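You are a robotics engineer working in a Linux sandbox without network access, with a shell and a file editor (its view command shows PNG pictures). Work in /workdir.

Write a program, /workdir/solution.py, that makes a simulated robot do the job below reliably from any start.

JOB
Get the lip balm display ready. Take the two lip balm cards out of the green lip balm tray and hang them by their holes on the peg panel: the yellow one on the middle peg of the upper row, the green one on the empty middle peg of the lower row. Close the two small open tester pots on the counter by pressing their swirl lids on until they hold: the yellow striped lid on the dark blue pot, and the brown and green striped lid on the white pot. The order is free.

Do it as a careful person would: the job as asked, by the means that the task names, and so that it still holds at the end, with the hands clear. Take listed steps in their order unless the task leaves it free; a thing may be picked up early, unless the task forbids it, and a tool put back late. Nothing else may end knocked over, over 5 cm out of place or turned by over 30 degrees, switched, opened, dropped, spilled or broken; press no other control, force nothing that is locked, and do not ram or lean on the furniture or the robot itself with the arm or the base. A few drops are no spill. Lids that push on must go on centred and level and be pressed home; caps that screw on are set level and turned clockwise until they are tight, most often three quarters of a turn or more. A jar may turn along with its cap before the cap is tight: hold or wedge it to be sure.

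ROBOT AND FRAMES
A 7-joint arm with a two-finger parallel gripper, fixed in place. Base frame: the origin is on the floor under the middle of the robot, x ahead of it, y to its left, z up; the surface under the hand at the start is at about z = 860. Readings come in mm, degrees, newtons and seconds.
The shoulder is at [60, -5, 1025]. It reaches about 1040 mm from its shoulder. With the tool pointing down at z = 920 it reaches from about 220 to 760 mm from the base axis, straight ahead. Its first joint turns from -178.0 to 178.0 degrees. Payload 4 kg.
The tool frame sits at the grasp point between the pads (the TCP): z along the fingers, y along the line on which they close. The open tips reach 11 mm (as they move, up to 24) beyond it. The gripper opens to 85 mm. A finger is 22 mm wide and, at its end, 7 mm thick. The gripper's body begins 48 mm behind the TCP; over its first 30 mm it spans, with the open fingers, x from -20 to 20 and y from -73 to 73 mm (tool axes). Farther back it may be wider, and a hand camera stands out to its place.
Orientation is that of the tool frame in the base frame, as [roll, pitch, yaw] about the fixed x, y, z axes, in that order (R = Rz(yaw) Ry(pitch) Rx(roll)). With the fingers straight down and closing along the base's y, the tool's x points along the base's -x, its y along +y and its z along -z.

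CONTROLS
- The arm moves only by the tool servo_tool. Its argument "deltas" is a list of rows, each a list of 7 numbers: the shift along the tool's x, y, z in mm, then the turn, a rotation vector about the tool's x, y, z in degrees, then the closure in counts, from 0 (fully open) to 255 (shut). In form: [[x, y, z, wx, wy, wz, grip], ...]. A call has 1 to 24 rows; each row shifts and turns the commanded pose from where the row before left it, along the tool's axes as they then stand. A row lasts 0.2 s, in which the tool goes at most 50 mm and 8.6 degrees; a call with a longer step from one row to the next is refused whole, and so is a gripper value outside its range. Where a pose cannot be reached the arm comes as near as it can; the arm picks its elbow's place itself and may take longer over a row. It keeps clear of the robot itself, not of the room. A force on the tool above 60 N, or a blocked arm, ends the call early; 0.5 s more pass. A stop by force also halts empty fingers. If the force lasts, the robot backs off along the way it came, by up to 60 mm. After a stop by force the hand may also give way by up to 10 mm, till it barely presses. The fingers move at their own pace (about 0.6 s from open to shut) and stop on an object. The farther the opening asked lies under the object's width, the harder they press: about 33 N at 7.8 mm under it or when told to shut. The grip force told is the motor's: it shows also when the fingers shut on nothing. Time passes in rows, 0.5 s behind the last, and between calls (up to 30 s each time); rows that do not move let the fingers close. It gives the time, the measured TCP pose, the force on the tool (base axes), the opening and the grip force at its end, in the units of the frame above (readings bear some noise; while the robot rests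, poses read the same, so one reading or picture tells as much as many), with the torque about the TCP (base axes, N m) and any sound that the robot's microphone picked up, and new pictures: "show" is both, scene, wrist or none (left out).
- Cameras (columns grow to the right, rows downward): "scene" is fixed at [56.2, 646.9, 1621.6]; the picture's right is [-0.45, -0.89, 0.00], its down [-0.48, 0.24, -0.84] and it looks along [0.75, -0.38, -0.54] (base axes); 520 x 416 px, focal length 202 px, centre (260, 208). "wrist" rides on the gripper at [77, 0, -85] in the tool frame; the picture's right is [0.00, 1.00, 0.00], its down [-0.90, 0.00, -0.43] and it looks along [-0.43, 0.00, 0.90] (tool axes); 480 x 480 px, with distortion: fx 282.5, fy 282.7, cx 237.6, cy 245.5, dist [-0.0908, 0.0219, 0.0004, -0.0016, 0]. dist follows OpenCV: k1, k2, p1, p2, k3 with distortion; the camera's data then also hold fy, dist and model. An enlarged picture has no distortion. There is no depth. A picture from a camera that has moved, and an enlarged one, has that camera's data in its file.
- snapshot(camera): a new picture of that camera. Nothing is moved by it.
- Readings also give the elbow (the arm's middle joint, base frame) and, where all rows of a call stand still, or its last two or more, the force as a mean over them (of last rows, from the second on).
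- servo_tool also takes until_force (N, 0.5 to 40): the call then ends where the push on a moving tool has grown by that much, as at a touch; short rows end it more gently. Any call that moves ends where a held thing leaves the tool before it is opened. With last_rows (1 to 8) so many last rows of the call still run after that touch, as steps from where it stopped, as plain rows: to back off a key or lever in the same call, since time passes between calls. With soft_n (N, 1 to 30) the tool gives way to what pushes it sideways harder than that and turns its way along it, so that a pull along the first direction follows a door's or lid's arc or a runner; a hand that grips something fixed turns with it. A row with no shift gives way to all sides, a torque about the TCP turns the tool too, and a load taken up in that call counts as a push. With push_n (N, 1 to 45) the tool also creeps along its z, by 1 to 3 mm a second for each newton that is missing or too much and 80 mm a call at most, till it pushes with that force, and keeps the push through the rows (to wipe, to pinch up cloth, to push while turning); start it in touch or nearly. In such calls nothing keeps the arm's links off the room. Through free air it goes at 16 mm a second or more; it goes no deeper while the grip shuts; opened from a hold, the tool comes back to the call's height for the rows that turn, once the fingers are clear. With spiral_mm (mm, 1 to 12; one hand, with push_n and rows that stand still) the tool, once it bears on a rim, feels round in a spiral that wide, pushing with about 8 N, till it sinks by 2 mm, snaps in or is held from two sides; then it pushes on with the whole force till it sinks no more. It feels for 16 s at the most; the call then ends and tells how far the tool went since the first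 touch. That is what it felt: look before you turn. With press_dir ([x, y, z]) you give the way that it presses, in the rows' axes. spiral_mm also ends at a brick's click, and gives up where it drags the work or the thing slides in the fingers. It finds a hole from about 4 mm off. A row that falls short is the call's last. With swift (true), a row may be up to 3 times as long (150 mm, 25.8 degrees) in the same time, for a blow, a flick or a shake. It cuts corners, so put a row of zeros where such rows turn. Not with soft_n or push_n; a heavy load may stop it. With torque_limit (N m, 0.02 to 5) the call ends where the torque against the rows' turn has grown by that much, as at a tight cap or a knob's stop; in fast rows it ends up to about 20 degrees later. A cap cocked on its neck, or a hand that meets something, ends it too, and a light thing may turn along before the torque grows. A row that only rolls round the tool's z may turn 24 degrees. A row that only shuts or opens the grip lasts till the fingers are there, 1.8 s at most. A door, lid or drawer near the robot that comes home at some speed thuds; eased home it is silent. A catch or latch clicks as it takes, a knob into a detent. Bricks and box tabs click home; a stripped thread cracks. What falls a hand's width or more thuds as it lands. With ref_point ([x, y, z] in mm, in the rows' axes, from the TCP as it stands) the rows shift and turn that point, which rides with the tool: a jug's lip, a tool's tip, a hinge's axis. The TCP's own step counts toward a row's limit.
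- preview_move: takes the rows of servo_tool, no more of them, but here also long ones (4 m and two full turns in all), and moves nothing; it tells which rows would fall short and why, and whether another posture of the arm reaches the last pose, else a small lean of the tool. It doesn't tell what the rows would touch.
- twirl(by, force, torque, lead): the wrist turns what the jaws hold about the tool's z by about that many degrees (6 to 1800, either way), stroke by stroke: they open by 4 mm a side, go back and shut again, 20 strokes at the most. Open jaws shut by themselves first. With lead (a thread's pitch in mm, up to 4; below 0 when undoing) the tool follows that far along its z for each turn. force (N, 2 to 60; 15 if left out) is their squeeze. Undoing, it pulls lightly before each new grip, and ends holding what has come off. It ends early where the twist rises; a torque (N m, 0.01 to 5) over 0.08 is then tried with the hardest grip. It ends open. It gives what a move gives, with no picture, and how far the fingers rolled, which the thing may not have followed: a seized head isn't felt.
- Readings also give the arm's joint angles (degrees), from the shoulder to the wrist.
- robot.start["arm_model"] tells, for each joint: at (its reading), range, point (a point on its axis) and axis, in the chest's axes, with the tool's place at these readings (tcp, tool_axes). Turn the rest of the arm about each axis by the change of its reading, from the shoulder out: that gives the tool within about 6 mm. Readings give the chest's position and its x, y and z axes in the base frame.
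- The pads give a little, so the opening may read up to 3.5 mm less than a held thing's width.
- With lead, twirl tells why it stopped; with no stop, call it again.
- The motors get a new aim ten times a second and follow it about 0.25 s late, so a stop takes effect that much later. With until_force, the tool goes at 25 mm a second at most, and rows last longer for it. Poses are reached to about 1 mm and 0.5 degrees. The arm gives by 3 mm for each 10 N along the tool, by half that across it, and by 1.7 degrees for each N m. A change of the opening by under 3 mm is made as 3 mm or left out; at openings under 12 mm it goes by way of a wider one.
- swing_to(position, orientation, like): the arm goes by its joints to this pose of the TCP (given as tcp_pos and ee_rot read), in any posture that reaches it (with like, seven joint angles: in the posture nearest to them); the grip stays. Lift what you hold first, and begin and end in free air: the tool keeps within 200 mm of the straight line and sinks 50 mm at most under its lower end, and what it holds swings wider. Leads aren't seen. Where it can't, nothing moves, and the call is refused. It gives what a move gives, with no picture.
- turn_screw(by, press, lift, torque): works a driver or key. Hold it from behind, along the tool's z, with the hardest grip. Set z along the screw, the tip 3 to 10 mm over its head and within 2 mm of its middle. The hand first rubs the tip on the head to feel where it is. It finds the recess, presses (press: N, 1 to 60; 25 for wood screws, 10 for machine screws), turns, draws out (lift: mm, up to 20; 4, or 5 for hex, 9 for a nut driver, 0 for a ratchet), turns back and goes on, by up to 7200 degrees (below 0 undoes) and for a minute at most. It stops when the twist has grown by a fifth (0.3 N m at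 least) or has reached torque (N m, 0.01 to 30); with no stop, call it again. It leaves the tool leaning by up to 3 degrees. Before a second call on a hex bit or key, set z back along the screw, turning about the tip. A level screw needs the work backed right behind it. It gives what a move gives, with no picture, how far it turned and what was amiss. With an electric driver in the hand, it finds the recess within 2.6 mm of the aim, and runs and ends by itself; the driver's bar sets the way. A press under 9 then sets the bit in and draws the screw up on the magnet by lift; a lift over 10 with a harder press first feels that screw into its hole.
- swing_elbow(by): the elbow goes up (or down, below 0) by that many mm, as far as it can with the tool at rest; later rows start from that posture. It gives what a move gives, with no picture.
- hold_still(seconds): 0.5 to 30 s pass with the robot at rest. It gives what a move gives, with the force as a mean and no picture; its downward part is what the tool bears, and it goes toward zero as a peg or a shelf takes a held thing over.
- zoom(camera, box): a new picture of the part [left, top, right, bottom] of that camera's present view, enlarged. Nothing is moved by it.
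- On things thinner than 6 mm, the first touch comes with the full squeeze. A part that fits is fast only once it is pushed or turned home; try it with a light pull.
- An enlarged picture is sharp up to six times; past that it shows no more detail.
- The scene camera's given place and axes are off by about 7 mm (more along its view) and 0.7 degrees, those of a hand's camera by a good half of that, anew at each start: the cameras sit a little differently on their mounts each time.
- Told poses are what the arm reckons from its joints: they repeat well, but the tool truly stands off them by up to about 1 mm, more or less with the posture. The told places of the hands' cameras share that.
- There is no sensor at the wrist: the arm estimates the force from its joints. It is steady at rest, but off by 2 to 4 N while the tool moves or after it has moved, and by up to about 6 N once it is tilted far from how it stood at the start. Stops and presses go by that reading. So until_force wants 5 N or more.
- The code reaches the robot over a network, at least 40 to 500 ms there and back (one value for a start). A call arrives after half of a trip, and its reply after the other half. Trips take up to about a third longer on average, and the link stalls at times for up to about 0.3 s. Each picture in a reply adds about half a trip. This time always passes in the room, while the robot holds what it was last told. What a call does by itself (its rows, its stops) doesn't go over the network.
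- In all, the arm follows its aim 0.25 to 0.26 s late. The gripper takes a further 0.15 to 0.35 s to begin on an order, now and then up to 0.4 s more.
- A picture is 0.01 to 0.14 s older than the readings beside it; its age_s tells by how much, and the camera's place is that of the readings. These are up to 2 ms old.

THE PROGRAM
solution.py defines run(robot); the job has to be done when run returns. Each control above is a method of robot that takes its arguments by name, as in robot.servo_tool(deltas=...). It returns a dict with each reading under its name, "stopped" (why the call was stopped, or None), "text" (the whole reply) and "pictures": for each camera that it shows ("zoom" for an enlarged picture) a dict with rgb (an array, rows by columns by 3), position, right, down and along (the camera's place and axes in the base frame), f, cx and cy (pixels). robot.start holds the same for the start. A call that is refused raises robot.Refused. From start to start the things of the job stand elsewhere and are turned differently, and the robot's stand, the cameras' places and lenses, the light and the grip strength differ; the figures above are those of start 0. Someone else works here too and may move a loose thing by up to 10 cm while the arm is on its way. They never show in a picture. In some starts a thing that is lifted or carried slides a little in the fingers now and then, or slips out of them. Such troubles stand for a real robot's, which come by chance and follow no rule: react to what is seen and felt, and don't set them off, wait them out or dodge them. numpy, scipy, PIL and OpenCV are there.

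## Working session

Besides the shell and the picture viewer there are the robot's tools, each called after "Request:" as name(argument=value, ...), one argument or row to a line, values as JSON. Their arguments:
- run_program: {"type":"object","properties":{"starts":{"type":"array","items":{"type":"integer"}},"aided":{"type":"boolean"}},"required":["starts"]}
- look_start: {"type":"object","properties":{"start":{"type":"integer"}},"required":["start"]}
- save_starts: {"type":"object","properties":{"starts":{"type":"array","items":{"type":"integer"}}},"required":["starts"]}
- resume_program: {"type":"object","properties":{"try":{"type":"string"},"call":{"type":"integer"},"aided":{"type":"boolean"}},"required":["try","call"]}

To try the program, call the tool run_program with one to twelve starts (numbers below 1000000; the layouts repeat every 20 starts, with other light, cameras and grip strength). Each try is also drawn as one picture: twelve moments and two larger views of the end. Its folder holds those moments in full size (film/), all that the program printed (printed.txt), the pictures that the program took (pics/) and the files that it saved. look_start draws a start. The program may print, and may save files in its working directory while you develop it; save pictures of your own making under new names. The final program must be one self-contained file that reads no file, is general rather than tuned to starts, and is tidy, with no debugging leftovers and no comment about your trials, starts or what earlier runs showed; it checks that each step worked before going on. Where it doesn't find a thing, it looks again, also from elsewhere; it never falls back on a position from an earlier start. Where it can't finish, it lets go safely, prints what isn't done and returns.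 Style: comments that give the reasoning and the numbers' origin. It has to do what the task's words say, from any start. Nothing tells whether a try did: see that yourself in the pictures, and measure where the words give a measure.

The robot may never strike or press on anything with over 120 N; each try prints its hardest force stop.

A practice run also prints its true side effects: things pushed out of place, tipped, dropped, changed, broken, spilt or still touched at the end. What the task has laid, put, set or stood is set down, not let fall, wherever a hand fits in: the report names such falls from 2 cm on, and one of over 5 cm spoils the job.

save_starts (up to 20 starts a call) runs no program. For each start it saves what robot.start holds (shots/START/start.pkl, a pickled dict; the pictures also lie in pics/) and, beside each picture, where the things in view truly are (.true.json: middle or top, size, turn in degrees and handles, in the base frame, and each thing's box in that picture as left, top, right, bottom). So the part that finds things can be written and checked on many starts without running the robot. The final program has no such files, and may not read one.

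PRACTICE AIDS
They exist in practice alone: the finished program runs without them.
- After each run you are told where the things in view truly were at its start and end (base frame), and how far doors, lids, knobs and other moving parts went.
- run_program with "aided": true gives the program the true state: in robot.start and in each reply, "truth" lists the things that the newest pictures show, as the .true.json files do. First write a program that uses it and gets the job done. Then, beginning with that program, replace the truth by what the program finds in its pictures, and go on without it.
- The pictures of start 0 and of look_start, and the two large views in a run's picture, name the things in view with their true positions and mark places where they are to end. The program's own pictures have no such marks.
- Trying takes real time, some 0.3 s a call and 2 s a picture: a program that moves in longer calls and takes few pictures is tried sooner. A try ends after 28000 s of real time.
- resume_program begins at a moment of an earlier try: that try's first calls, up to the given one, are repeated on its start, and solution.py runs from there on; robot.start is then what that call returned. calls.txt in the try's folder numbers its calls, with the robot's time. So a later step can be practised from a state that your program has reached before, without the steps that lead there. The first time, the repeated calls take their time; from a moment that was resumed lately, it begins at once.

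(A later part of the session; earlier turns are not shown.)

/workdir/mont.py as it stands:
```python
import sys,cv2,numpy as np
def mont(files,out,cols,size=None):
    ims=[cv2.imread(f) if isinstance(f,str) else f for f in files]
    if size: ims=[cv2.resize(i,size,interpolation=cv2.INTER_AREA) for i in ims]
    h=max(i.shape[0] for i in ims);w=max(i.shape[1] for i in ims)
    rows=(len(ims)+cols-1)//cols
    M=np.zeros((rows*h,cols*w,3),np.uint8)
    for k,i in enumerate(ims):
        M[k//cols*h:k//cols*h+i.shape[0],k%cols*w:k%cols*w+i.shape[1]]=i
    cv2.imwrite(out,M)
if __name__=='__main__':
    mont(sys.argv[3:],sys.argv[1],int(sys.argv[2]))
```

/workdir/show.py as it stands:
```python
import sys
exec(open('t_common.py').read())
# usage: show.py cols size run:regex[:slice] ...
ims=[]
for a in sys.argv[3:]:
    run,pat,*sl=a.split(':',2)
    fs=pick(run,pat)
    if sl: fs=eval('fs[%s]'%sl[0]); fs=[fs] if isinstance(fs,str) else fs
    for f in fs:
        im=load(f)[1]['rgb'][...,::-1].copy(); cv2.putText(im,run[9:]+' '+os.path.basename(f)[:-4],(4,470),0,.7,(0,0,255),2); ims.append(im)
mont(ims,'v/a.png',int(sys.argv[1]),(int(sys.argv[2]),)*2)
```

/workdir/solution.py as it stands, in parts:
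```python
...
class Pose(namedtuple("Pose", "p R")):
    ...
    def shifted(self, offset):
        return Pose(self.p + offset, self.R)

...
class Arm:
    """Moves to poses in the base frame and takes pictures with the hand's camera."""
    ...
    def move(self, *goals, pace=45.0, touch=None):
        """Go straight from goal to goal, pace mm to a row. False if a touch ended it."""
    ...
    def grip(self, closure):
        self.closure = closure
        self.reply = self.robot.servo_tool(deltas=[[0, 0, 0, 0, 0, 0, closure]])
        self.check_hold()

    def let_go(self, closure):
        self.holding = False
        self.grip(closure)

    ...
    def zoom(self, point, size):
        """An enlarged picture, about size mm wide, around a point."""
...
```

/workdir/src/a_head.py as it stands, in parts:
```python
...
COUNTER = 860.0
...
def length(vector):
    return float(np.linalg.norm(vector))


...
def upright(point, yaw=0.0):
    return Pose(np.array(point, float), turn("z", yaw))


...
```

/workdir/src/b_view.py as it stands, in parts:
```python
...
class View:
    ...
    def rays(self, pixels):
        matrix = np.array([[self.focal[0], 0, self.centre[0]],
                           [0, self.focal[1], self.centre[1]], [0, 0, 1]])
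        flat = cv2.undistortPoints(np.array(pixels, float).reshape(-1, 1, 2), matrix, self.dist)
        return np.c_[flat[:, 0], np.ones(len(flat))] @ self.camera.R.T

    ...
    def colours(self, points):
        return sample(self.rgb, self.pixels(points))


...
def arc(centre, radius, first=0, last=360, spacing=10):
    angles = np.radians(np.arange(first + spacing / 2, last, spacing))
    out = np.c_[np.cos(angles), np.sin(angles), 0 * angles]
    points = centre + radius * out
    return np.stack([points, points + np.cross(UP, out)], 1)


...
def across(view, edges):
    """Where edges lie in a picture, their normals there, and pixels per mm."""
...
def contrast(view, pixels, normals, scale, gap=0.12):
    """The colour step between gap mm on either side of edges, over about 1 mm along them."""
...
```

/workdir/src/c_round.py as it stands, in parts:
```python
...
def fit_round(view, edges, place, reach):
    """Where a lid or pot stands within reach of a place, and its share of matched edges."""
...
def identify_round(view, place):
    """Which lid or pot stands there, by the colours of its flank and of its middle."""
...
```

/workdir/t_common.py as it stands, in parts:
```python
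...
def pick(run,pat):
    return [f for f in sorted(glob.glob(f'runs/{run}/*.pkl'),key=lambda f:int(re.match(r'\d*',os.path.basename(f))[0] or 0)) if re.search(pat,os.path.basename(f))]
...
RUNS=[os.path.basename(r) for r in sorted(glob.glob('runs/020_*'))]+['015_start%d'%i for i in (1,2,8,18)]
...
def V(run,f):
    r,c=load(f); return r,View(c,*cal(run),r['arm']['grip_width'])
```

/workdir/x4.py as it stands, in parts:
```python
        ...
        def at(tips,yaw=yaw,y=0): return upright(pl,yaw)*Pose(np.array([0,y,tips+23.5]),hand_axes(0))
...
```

Request:
run_program(
  starts=[20,31],
  aided=true,
)

```text
start 20: the program ran to its end; ended at 183 s after 138 calls; force stops 1, the hardest at 60 N; side effects: none; picture: runs/025_start20/film.png
truly, at the start (base frame, mm): lemon lip balm middle [490.0, 385.0, 880.0], turned -89.0 degrees; upper middle peg top [868.0, 160.0, 1360.0], turned -90.0 degrees; mint lip balm middle [490.0, 283.0, 880.0], turned -89.0 degrees; lower middle peg top [845.0, 160.0, 1180.0], turned -90.0 degrees; lemon lip balm tester middle [348.0, 312.0, 866.0], turned -24.0 degrees; mint lip balm tester middle [265.0, 88.0, 866.0], turned -31.0 degrees; price checker switch middle [456.0, -112.0, 899.0], turned to 12.0 degrees (shut -12.0, open 12.0); void key middle [456.0, -190.0, 898.0], slid to -0.0 (shut 0.0, open 3.0); clear key middle [456.0, -250.0, 898.0], slid to -0.0 (shut 0.0, open 3.0); mint swirl lid middle [310.0, 0.0, 873.0], turned -90.0 degrees; returns bin middle [720.0, 108.0, 902.0], turned -90.0 degrees; mint lip balm middle [864.0, -60.0, 1307.0], turned -90.0 degrees; label printer lid middle [648.0, -450.0, 950.0], turned to -0.0 degrees (shut 0.0, open 110.0); lip balm tray middle [490.0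, 278.0, 890.0], turned -90.0 degrees
truly, at the end (base frame, mm): lemon lip balm middle [490.0, 385.0, 880.0], turned -89.0 degrees; upper middle peg top [868.0, 160.0, 1360.0], turned -90.0 degrees; mint lip balm middle [490.0, 283.0, 880.0], turned -89.0 degrees; lower middle peg top [845.0, 160.0, 1180.0], turned -90.0 degrees; lemon lip balm tester middle [348.0, 312.0, 866.0], turned -24.0 degrees; mint lip balm tester middle [294.0, 37.0, 866.0], turned -3.0 degrees; mint swirl lid middle [224.0, 103.0, 871.0], turned -162.0 degrees; lip balm tray middle [490.0, 278.0, 890.0], turned -90.0 degrees; lemon swirl lid middle [310.0, 380.0, 873.0], turned -90.0 degrees; void key middle [456.0, -190.0, 898.0], slid to -0.0 (shut 0.0, open 3.0); top stock chest drawer middle [494.0, 290.0, 744.0], slid to 0.0 (shut 0.0, open 615.0); second stock chest drawer middle [494.0, 290.0, 608.0], slid to 0.0 (shut 0.0, open 615.0); left counter cupboard door middle [229.0, -101.0, 491.0], turned to 0.0 degrees (shut 0.0, open 108.0)
truly, parts that move: price checker switch turns from -12 (shut) to 12 (open) degrees: 12 at the start, 12 to 12 on the way, 12 at the end; void key slides from 0 (shut) to 3 (open) mm: -0 at the start, -0 to -0 on the way, -0 at the end; clear key slides from 0 (shut) to 3 (open) mm: -0 at the start, -0 to -0 on the way, -0 at the end; label printer lid turns from 0 (shut) to 110 (open) degrees: -0 at the start, -0 to -0 on the way, -0 at the end; print key slides from 0 (shut) to 3 (open) mm: -0 at the start, -0 to -0 on the way, -0 at the end; top stock chest drawer slides from 0 (shut) to 615 (open) mm: 0 at the start, 0 to 0 on the way, 0 at the end; left counter cupboard door turns from 0 (shut) to 108 (open) degrees: 0 at the start, 0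 to 0 on the way, 0 at the end; second stock chest drawer slides from 0 (shut) to 615 (open) mm: 0 at the start, 0 to 0 on the way, 0 at the end
CEN (1.5, 1.5) 13.400000000000023 37.7 33.2 0.9242424242424242
CEN (-2, 1) 13.599999999999955 37.49999999999996 33.2 0.9411764705882353
CEN (0, -2.5) 14.199999999999978 32.90000000000005 0.0 0.9444444444444444
CEN (2.5, 0) 10.199999999999978 33.49999999999996 0.0 0.23728813559322035
CEN (-1, -1) 10.000000000000046 33.49999999999996 0.0 0.3125
Traceback (most recent call last):
<run_path>.Dropped
 calls 138 t 182.7

start 31: the program ran to its end; ended at 176 s after 137 calls; force stops 0; side effects: tester tipped; tester was pushed out of place; picture: runs/025_start31/film.png
truly, at the start (base frame, mm): lemon lip balm middle [527.0, 387.0, 880.0], turned -89.0 degrees; upper middle peg top [868.0, 210.0, 1360.0], turned -90.0 degrees; mint lip balm middle [527.0, 285.0, 880.0], turned -89.0 degrees; lower middle peg top [845.0, 210.0, 1180.0], turned -90.0 degrees; lemon lip balm tester middle [383.0, 398.0, 866.0], turned 70.0 degrees; mint lip balm tester middle [399.0, 114.0, 866.0], turned 42.0 degrees; price checker switch middle [456.0, -62.0, 899.0], turned to 12.0 degrees (shut -12.0, open 12.0); void key middle [456.0, -140.0, 898.0], slid to -0.0 (shut 0.0, open 3.0); mint swirl lid middle [310.0, 50.0, 873.0], turned -90.0 degrees; clear key middle [456.0, -200.0, 898.0], slid to -0.0 (shut 0.0, open 3.0); lip balm tray middle [527.0, 280.0, 890.0], turned -90.0 degrees
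truly, at the end (base frame, mm): lemon lip balm middle [530.0, 387.0, 880.0], turned -85.0 degrees; upper middle peg top [868.0, 210.0, 1360.0], turned -90.0 degrees; mint lip balm middle [536.0, 286.0, 880.0], turned -85.0 degrees; lower middle peg top [845.0, 210.0, 1180.0], turned -90.0 degrees; lemon lip balm tester middle [383.0, 398.0, 866.0], turned 70.0 degrees; mint lip balm tester middle [463.0, 101.0, 866.0], turned -20.0 degrees; mint swirl lid middle [352.0, 77.0, 871.0], turned -65.0 degrees; lip balm tray middle [537.0, 280.0, 890.0], turned -86.0 degrees; top stock chest drawer middle [494.0, 340.0, 744.0], slid to 0.0 (shut 0.0, open 615.0); lemon swirl lid middle [310.0, 430.0, 873.0], turned -90.0 degrees; returns bin middle [757.0, 110.0, 902.0], turned -90.0 degrees; second stock chest drawer middle [494.0, 340.0, 608.0], slid to 0.0 (shut 0.0, open 615.0)
truly, parts that move: price checker switch turns from -12 (shut) to 12 (open) degrees: 12 at the start, 12 to 12 on the way, 12 at the end; void key slides from 0 (shut) to 3 (open) mm: -0 at the start, -0 to -0 on the way, -0 at the end; clear key slides from 0 (shut) to 3 (open) mm: -0 at the start, -0 to -0 on the way, -0 at the end; label printer lid turns from 0 (shut) to 110 (open) degrees: -0 at the start, -0 to -0 on the way, -0 at the end; print key slides from 0 (shut) to 3 (open) mm: -0 at the start, -0 to -0 on the way, -0 at the end; top stock chest drawer slides from 0 (shut) to 615 (open) mm: 0 at the start, 0 to 0 on the way, 0 at the end; left counter cupboard door turns from 0 (shut) to 108 (open) degrees: 0 at the start, 0 to 0 on the way, 0 at the end; second stock chest drawer slides from 0 (shut) to 615 (open) mm: 0 at the start, 0 to 0 on the way, 0 at the end
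CEN (1.5, 1.5) 14.199999999999978 29.2 0.0 0.8472222222222222
CEN (-2, 1) 5.599999999999955 28.999999999999954 0.0 0.0
CEN (0, -2.5) 5.699999999999978 29.400000000000045 0.0 0.0
CEN (2.5, 0) 5.699999999999978 29.2 0.0 0.0
CEN (-1, -1) 6.000000000000046 29.099999999999977 0.0 0.0
Traceback (most recent call last):
<run_path>.Dropped
 calls 137 t 176.2
```

```bash
cd /workdir && grep -B22 -m1 "^CEN" runs/025_start31/log.txt | cut -c1-170; grep -A22 -m1 "^CEN (-2" runs/025_start20/log.txt | cut -c1-170;  python3 show.py 6 240 025_start31:_run:1:7 025_start20:_run:1:19
```

```text
 lid [309.1  49.9 860. ] 0.9
  20 pick servo t35.1 p[309.0, 49.4, 887.2] r[180.0, -0.1, 11.4] F[0.1, 0.9, 3.2] w31.6 g42.6 q[29, 8, 20, 134, -4, 39, 6]   
  21 pick zoom
 gripped [309.5  49.8 860. ] 0.86
  22 pick servo t36.2 p[309.3, 49.5, 904.1] r[-179.9, -0.1, 11.4] F[-1.2, 0.0, -1.0] w31.6 g43.3 q[29, 5, 20, 132, -3, 43, 4]   
  23 carry servo t37.5 p[399.9, 114.2, 904.0] r[179.8, 0.1, 18.5] F[-0.4, 1.3, -0.6] w31.6 g42.8 q[34, 18, 19, 115, -8, 48, 8]   
  24 run zoom
  25 run servo t38.4 p[399.5, 115.4, 902.4] r[179.8, 0.1, 18.5] F[0.5, -0.5, -0.6] w31.6 g43.0 q[34, 18, 19, 116, -8, 48, 8]   
  26 run servo t39.9 p[399.7, 115.3, 900.4] r[179.8, 0.1, 18.5] F[0.0, -0.9, 0.4] w31.6 g42.6 q[34, 18, 19, 116, -8, 47, 8] stopped in row 5: the force on the tool change
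  27 run servo t41.1 p[399.7, 115.3, 900.4] r[179.8, 0.1, 18.5] F[0.4, -0.9, -0.1] w48.4 g0.1 q[34, 18, 19, 116, -8, 47, 8]   
  28 run servo t41.9 p[398.7, 114.1, 886.0] r[179.8, 0.1, 18.5] F[-0.6, -0.1, -0.5] w48.4 g0.1 q[33, 20, 18, 117, -8, 45, 9]   
  29 run servo t43.2 p[398.9, 113.6, 886.3] r[179.8, 0.1, 18.5] F[-0.2, 0.3, -0.2] w0.0 g35.0 q[33, 20, 19, 117, -8, 45, 9]   
  30 run servo t44.8 p[398.9, 113.6, 886.3] r[179.8, 0.1, 18.5] F[-0.2, 0.4, -0.2] w48.4 g0.1 q[33, 20, 19, 117, -8, 45, 9]   
  31 run zoom
  32 run servo t47.9 p[398.4, 113.4, 885.7] r[179.9, 0.1, -71.5] F[-2.6, 0.8, -0.7] w48.4 g0.0 q[50, 22, 41, 118, -20, 47, -68]   
  33 run servo t49.1 p[398.9, 113.3, 886.2] r[179.9, 0.0, -71.6] F[-0.4, 0.5, -0.7] w0.0 g32.6 q[50, 22, 42, 118, -20, 47, -68]   
  34 run servo t50.4 p[399.1, 113.4, 886.3] r[179.9, 0.0, -71.6] F[-0.4, 0.6, -0.6] w48.4 g0.0 q[50, 22, 42, 118, -20, 47, -68]   
  35 run zoom
  36 run servo t54.1 p[398.5, 113.8, 928.1] r[179.8, 0.1, 18.6] F[0.7, 2.1, -0.5] w48.4 g0.1 q[36, 15, 22, 113, -7, 52, 8]   
  37 run servo t55.7 p[398.5, 113.7, 928.1] r[179.8, 0.1, 18.6] F[0.7, 2.2, -0.5] w0.0 g32.6 q[36, 15, 22, 113, -7, 52, 8]   
  38 run servo t57.8 p[398.7, 113.7, 913.0] r[179.8, 0.1, 18.5] F[0.2, -0.1, -0.3] w0.0 g33.4 q[37, 17, 24, 115, -8, 50, 9]   
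  39 run zoom
CEN (1.5, 1.5) 14.199999999999978 29.2 0.0 0.8472222222222222
CEN (-2, 1) 13.599999999999955 37.49999999999996 33.2 0.9411764705882353
  62 run servo t87.7 p[265.3, 87.4, 929.0] r[180.0, 0.0, 23.5] F[-0.5, -0.4, -1.0] w0.0 g19.6 q[48, -3, 25, 134, 2, 49, -1]   
  63 run servo t89.1 p[265.2, 87.3, 928.8] r[180.0, 0.1, 23.4] F[-0.4, -0.4, -0.9] w48.8 g0.0 q[48, -3, 25, 134, 2, 49, -1]   
  64 run servo t90.3 p[265.8, 86.9, 897.4] r[180.0, 0.1, 23.4] F[0.3, 0.5, -0.9] w48.8 g0.0 q[47, 2, 25, 137, -1, 41, 3]   
  65 run servo t92.0 p[265.4, 86.6, 897.7] r[180.0, 0.1, 23.4] F[0.2, 0.1, -0.3] w32.8 g26.9 q[47, 2, 25, 138, -1, 41, 3]   
  66 run servo t93.0 p[265.0, 86.5, 908.8] r[180.0, 0.1, 23.4] F[0.0, -0.4, -2.0] w32.8 g26.8 q[47, 0, 25, 136, 0, 44, 1]   
  67 run zoom
  68 run zoom
  69 run servo t94.3 p[267.4, 84.7, 902.5] r[180.0, 0.1, 23.4] F[1.1, -0.3, 0.3] w32.8 g26.8 q[46, 1, 25, 137, -1, 42, 3]   
  70 run servo t95.8 p[267.4, 84.9, 900.4] r[180.0, 0.1, 23.4] F[1.4, 0.7, -0.4] w32.8 g27.4 q[46, 2, 25, 137, -1, 42, 3] stopped in row 4: the force on the tool changed 
  71 run servo t97.0 p[267.4, 84.9, 900.4] r[180.0, 0.1, 23.4] F[1.3, 0.5, -0.7] w48.4 g0.1 q[46, 2, 25, 137, -1, 42, 3]   
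  72 run servo t97.8 p[267.9, 85.9, 892.6] r[179.2, -0.2, 23.3] F[-0.1, -3.3, 16.9] w50.8 g5.3 q[47, 3, 25, 138, -1, 39, 2]   
  73 run servo t99.3 p[266.8, 86.6, 889.5] r[179.9, 0.2, 23.1] F[0.2, 0.3, -0.2] w0.0 g15.0 q[46, 4, 25, 138, -2, 39, 4] stopped in row 1: the force on the tool passed it
  74 run servo t100.7 p[267.0, 86.6, 890.6] r[-180.0, 0.1, 23.1] F[0.2, 0.5, -0.7] w48.8 g0.0 q[46, 3, 25, 138, -2, 39, 4]   
  75 run zoom
  76 run servo t103.8 p[267.1, 86.2, 890.7] r[-179.9, 0.0, -66.8] F[-0.6, -0.7, -0.7] w48.8 g0.0 q[49, 3, 29, 138, -2, 39, -86]   
  77 run servo t105.4 p[267.1, 86.2, 890.7] r[-179.9, -0.1, -66.8] F[-0.6, -1.0, -0.6] w0.0 g17.3 q[49, 3, 29, 138, -2, 39, -86]   
  78 run servo t106.8 p[267.2, 86.2, 890.7] r[-179.9, 0.0, -66.8] F[-0.6, -0.9, -0.6] w48.4 g0.0 q[49, 3, 29, 138, -2, 39, -86]   
  79 run zoom
  80 run servo t110.6 p[267.2, 87.1, 932.3] r[179.9, 0.1, 23.2] F[1.1, 0.8, -0.9] w48.4 g0.1 q[52, -3, 29, 133, 2, 50, -2]   
  81 run servo t112.0 p[267.1, 87.1, 932.3] r[179.9, 0.0, 23.2] F[1.1, 0.8, -1.1] w0.0 g21.6 q[52, -3, 29, 133, 2, 50, -2]   
  82 run servo t114.2 p[267.2, 86.0, 916.7] r[179.9, 0.1, 23.2] F[0.7, -0.6, -1.0] w0.0 g21.9 q[52, -1, 29, 135, 1, 46, 0]   
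  83 run zoom
```

View /workdir/v/a.png

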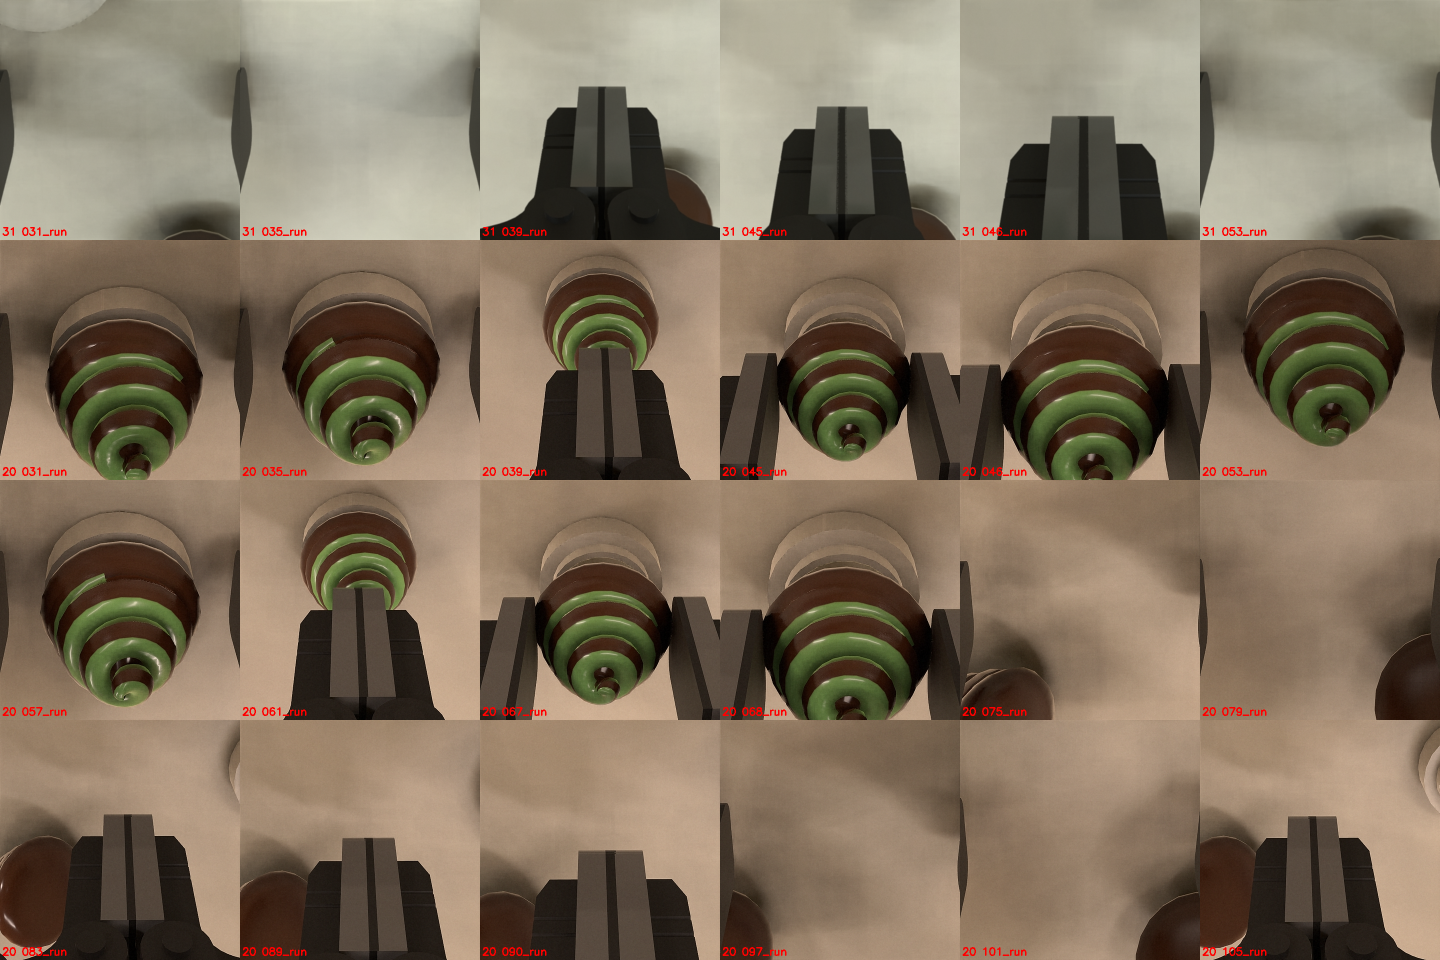

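```bash
cd /workdir && cat > x5.py <<'E'
def run(robot):
    r=robot.servo_tool(deltas=[[0,0,0,0,0,0,255]],show='wrist'); robot.start=r
    arm=Arm(robot); arm.closure=255
    def z():
        robot.zoom(camera='wrist',box=[140,150,340,350]); print('S',[(n[:12],t['centre'],t.get('tilt')) for n,t in SPY.T.items() if n.startswith('mint s') or n.startswith('mint lip balm t')])
    z(); arm.let_go(110); z(); arm.move(arm.aim.shifted(np.array([-1,-1.2,-14])),pace=20); z()
    for c in (140,150,156,162,170,255): arm.grip(c); z()
E
cat src/[a-g]_*.py x5.py dev_tail.py > solution.py
```

```text
(no output)
```

Request:
resume_program(
  try="025_start31",
  call=26,
  aided=true,
)

```text
start 31: the program ran to its end; ended at 50 s after 18 calls; force stops 0; side effects: tester is still touched; tester/cap is still touched; picture: runs/026_start31/film.png
truly, at the start (base frame, mm): lemon lip balm middle [527.0, 387.0, 880.0], turned -89.0 degrees; upper middle peg top [868.0, 210.0, 1360.0], turned -90.0 degrees; mint lip balm middle [527.0, 285.0, 880.0], turned -89.0 degrees; lower middle peg top [845.0, 210.0, 1180.0], turned -90.0 degrees; lemon lip balm tester middle [383.0, 398.0, 866.0], turned 70.0 degrees; mint lip balm tester middle [399.0, 114.0, 866.0], turned 42.0 degrees; price checker switch middle [456.0, -62.0, 899.0], turned to 12.0 degrees (shut -12.0, open 12.0); void key middle [456.0, -140.0, 898.0], slid to -0.0 (shut 0.0, open 3.0); mint swirl lid middle [310.0, 50.0, 873.0], turned -90.0 degrees; clear key middle [456.0, -200.0, 898.0], slid to -0.0 (shut 0.0, open 3.0); lip balm tray middle [527.0, 280.0, 890.0], turned -90.0 degrees
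truly, at the end (base frame, mm): lemon lip balm middle [527.0, 387.0, 880.0], turned -89.0 degrees; upper middle peg top [868.0, 210.0, 1360.0], turned -90.0 degrees; mint lip balm middle [527.0, 285.0, 880.0], turned -89.0 degrees; lower middle peg top [845.0, 210.0, 1180.0], turned -90.0 degrees; lemon lip balm tester middle [383.0, 398.0, 866.0], turned 70.0 degrees; mint lip balm tester middle [400.0, 116.0, 867.0], turned 34.0 degrees; mint swirl lid middle [402.0, 117.0, 886.0], turned -86.0 degrees; lip balm tray middle [527.0, 280.0, 890.0], turned -90.0 degrees; top stock chest drawer middle [494.0, 340.0, 744.0], slid to 0.0 (shut 0.0, open 615.0); lemon swirl lid middle [310.0, 430.0, 873.0], turned -90.0 degrees; returns bin middle [757.0, 110.0, 902.0], turned -90.0 degrees; second stock chest drawer middle [494.0, 340.0, 608.0], slid to 0.0 (shut 0.0, open 615.0)
truly, parts that move: price checker switch turns from -12 (shut) to 12 (open) degrees: 12 at the start, 12 to 12 on the way, 12 at the end; void key slides from 0 (shut) to 3 (open) mm: -0 at the start, -0 to -0 on the way, -0 at the end; clear key slides from 0 (shut) to 3 (open) mm: -0 at the start, -0 to -0 on the way, -0 at the end; label printer lid turns from 0 (shut) to 110 (open) degrees: -0 at the start, -0 to -0 on the way, -0 at the end; top stock chest drawer slides from 0 (shut) to 615 (open) mm: 0 at the start, 0 to 0 on the way, 0 at the end; left counter cupboard door turns from 0 (shut) to 108 (open) degrees: 0 at the start, 0 to 0 on the way, 0 at the end; second stock chest drawer slides from 0 (shut) to 615 (open) mm: 0 at the start, 0 to 0 on the way, 0 at the end
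, 0), ('mint swirl l', [403.0, 115.0, 885.0], 9)]
S [('mint lip bal', [400.0, 112.0, 866.0], 0), ('mint swirl l', [403.0, 115.0, 885.0], 9)]
S [('mint lip bal', [399.0, 114.0, 866.0], 0), ('mint swirl l', [402.0, 117.0, 885.0], 9)]
S [('mint lip bal', [398.0, 114.0, 867.0], 0), ('mint swirl l', [402.0, 117.0, 885.0], 10)]
S [('mint lip bal', [400.0, 116.0, 867.0], 4), ('mint swirl l', [402.0, 117.0, 886.0], 10)]
S [('mint lip bal', [400.0, 116.0, 867.0], 4), ('mint swirl l', [402.0, 117.0, 886.0], 10)]
S [('mint lip bal', [400.0, 116.0, 867.0], 4), ('mint swirl l', [402.0, 117.0, 886.0], 10)]
 calls 18 t 50.1
```

```bash
cd /workdir && python3 - <<'E'
import numpy as np,re
D={}
for s in (20,22,25,31):
    age=0
    for l in open(f'runs/023_start{s}/log.txt'):
        if l.startswith('VIS'): age=0
        if l.startswith('TAP'):
            p=l.split(); D.setdefault((s,p[1]),[]).append([float(x) for x in p[2:]]+[age]); age+=1
g=np.stack(np.meshgrid(np.arange(-2,2,.1),np.arange(-2,2,.1)),-1).reshape(-1,2)
for name,w in (('pre',0),('mid',.5),('post',1)):
  for r,sg in ((.5,.25),(.6,.3),(.5,.4),(.7,.3)):
    tot=0;bs=[]
    for k,a in D.items():
        a=np.array(a); m=a[:,4:6]*(1-w)+a[:,6:8]*w; y=a[:,8]<12
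        d=np.linalg.norm(m[None]-g[:,None],axis=2); p=np.clip(1/(1+np.exp((d-r)/sg)),.02,.98)
        ll=np.where(y,np.log(p),np.log(1-p)).sum(1)-(g**2).sum(1)/2/.8**2
        tot+=np.log(np.exp(ll).sum()); w_=np.exp(ll); bs.append((k,np.round(w_@g/w_.sum(),1).tolist()))
    print(name,r,sg,round(tot,1), bs if (r,sg)==(.5,.25) else '')
E
```

```text
pre 0.5 0.25 -27.3 [((20, 'w'), [-0.5, 0.2]), ((20, 'd'), [0.3, 0.4]), ((22, 'w'), [-0.2, -0.7]), ((22, 'd'), [-0.4, -0.4]), ((25, 'w'), [-0.3, 0.3]), ((25, 'd'), [0.9, 0.1]), ((31, 'w'), [0.2, -0.4]), ((31, 'd'), [0.6, 0.1])]
pre 0.6 0.3 -22.2 
pre 0.5 0.4 -23.4 
pre 0.7 0.3 -20.2 
mid 0.5 0.25 -29.8 [((20, 'w'), [-0.5, 0.2]), ((20, 'd'), [0.2, 0.5]), ((22, 'w'), [-0.1, -0.8]), ((22, 'd'), [-0.2, -0.4]), ((25, 'w'), [-0.4, 0.4]), ((25, 'd'), [0.8, 0.1]), ((31, 'w'), [0.4, -0.4]), ((31, 'd'), [0.7, 0.2])]
mid 0.6 0.3 -24.4 
mid 0.5 0.4 -24.8 
mid 0.7 0.3 -22.3 
post 0.5 0.25 -34.4 [((20, 'w'), [-0.5, 0.1]), ((20, 'd'), [0.0, 0.4]), ((22, 'w'), [0.0, -0.8]), ((22, 'd'), [0.0, -0.3]), ((25, 'w'), [-0.5, 0.4]), ((25, 'd'), [0.8, 0.3]), ((31, 'w'), [0.6, -0.4]), ((31, 'd'), [0.7, 0.2])]
post 0.6 0.3 -29.0 
post 0.5 0.4 -28.3 
post 0.7 0.3 -26.8 
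```

```bash
cd /workdir && grep -n " round" runs/022_start*/log.txt | cut -c1-110; ls runs/022_start20 | grep locate | tr '\n' ' '; python3 show.py 8 180 022_start20:locate 022_start22:locate 022_start25:locate
```

```text
runs/022_start20/log.txt:156: round dark blue pot [348.3 312.7 860. ] 0.83 dark blue pot
runs/022_start20/log.txt:160: round yellow lid [ 459.4 -346.6  860. ] 0.65 yellow lid
runs/022_start20/log.txt:174: round dark blue pot [348.2 312.9 860. ] 0.83 dark blue pot
runs/022_start20/log.txt:178: round yellow lid [ 459.2 -346.7  860. ] 0.47 yellow lid
runs/022_start20/log.txt:180: round yellow lid [ 469.  -611.4  860. ] 0.3 dark blue pot
runs/022_start20/log.txt:184: round yellow lid [310.1 381.2 860. ] 0.82 yellow lid
runs/022_start20/log.txt:220: round white pot [265.6  88.8 860. ] 0.88 white pot
runs/022_start20/log.txt:224: round brown and green lid [ 478.7 -136.3  860. ] 0.53 brown and green lid
runs/022_start20/log.txt:226: round brown and green lid [310.9   0.7 860. ] 1.0 brown and green lid
runs/022_start20/log.txt:251: round white pot [265.8  88.9 860. ] 0.87 white pot
runs/022_start20/log.txt:255: round brown and green lid [310.9  -3.7 860. ] 1.0 brown and green lid
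runs/022_start22/log.txt:227: round dark blue pot [342.9 -37.5 860. ] 0.81 dark blue pot
runs/022_start22/log.txt:231: round yellow lid [487.9  49.9 860. ] 0.85 yellow lid
runs/022_start22/log.txt:267: round white pot [ 403.7 -174.4  860. ] 0.92 white pot
runs/022_start22/log.txt:271: round brown and green lid [ 218.9 -219.   860. ] 1.0 brown and green lid
runs/022_start22/log.txt:338: round white pot [ 403.5 -174.6  860. ] 0.9 white pot
runs/022_start22/log.txt:342: round brown and green lid [ 219.2 -219.2  860. ] 1.0 brown and green lid
runs/022_start25/log.txt:156: round dark blue pot [327.5 278.4 860. ] 0.83 dark blue pot
runs/022_start25/log.txt:160: round yellow lid [312.  429.5 860. ] 1.0 yellow lid
runs/022_start25/log.txt:200: round white pot [192.5 231.  860. ] 0.89 white pot
runs/022_start25/log.txt:204: round brown and green lid [310.7  49.1 860. ] 0.95 brown and green lid
124_locate.pkl 127_locate.pkl 137_locate.pkl 140_locate.pkl 141_locate.pkl 144_locate.pkl 172_locate.pkl 175_locate.pkl 176_locate.pkl 195_locate.pkl 198_locate.pkl 
```

View /workdir/v/a.png

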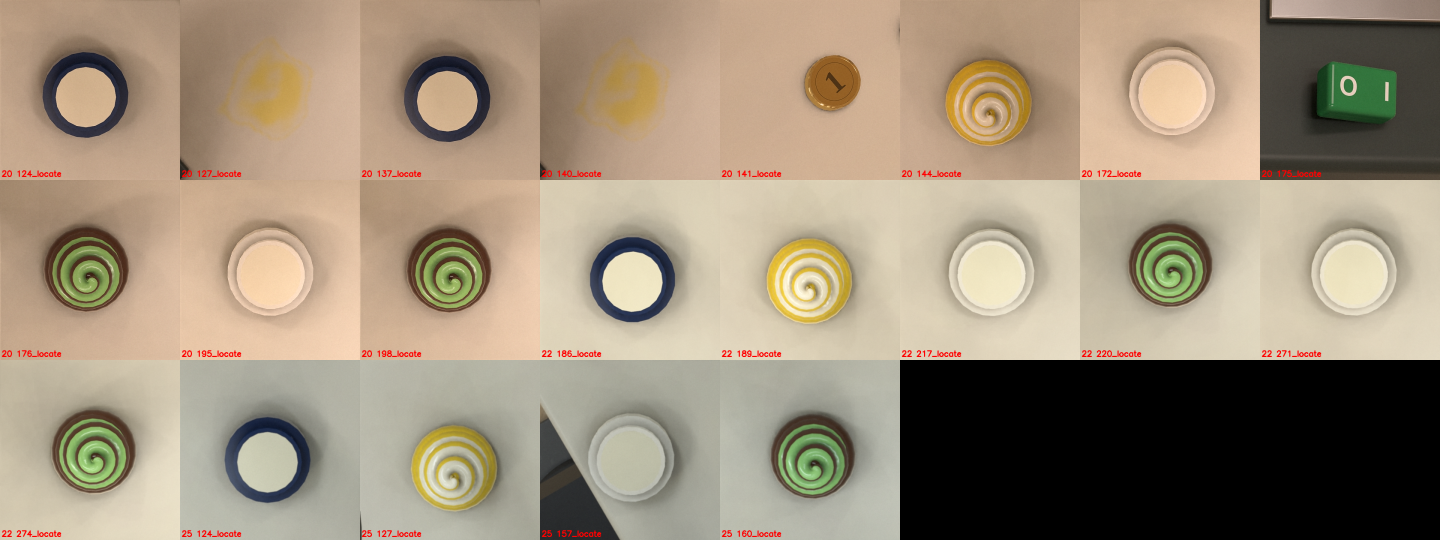

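```bash
cd /workdir && cat > t10.py <<'E'
exec(open('t_common.py').read())
RING=arc([0,0,2.3],16.1,spacing=5)
rows=[]
for run in ['022_start20','022_start22','022_start25','023_start31']+RUNS:
    for f in pick(run,'locate|lookz'):
        r,v=V(run,f)
        if v.focal[0]<500: continue
        ray=v.rays([[240,240]])[0]; p=v.camera.p+ray*(COUNTER-v.camera.p[2])/ray[2]
        near=[(length((np.array(t.get('centre',t.get('top')))-p)[:2]),t['name']) for t in r['truth']]; name=min(near)[1] if near and min(near)[0]<25 else '?'
        p,s=fit_round(v,RING,p,14)
        pose=upright(p)
        cone=np.array([v.colours(pose.at(arc([0,0,27-1.5*rr],rr)[:,0])) for rr in np.arange(4,13.1,1.0)])
        st=np.median(np.linalg.norm(np.diff(cone,axis=0),axis=-1).mean(0))
        e=pose.at(RING); px,n,sc=across(v,e); c=np.percentile(contrast(v,px,n,sc,0.6),25)
        rows.append((name,round(s,2),round(float(st),3),round(float(c),3),getattr(identify_round(v,p),'name',None),f[5:30]))
for n in sorted({r[0] for r in rows}):
    R=[r for r in rows if r[0]==n]; a=np.array([r[1:4] for r in R])
    print(n,len(R),a.min(0).tolist(),a.max(0).tolist(),{r[4] for r in R})
    if len(R)<5: print(R)
print(sorted([r for r in rows if 'swirl' in r[0]],key=lambda r:r[2])[:5])
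E
python3 t10.py
```

```text
? 3 [0.35, 0.033, 0.013] [0.51, 0.066, 0.032] {'yellow lid', 'brown and green lid'}
[('?', 0.49, 0.034, 0.028, 'yellow lid', '022_start20/127_locate.pk'), ('?', 0.51, 0.033, 0.032, 'yellow lid', '022_start20/140_locate.pk'), ('?', 0.35, 0.066, 0.013, 'brown and green lid', '022_start20/175_locate.pk')]
coin 1 [0.35, 0.026, 0.008] [0.35, 0.026, 0.008] {'white pot'}
[('coin', 0.35, 0.026, 0.008, 'white pot', '022_start20/141_locate.pk')]
lemon lip balm tester 19 [0.36, 0.129, 0.089] [0.75, 0.19, 0.671] {'dark blue pot'}
lemon swirl lid 18 [0.58, 0.272, 0.226] [0.94, 0.372, 0.374] {'yellow lid'}
mint lip balm tester 22 [0.33, 0.03, 0.112] [0.74, 0.069, 0.264] {'dark blue pot', 'white pot'}
mint swirl lid 22 [0.31, 0.019, 0.035] [1.0, 0.359, 0.532] {None, 'brown and green lid'}
[('mint swirl lid', 0.31, 0.019, 0.035, None, '020_start24/61_lookz_mint'), ('mint swirl lid', 0.43, 0.029, 0.05, None, '020_start32/68_lookz_mint'), ('mint swirl lid', 0.88, 0.267, 0.211, 'brown and green lid', '020_start24/50_lookz_mint'), ('lemon swirl lid', 0.88, 0.272, 0.276, 'yellow lid', '020_start31/36_lookz_lemo'), ('lemon swirl lid', 0.9, 0.275, 0.283, 'yellow lid', '020_start25/36_lookz_lemo')]
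```

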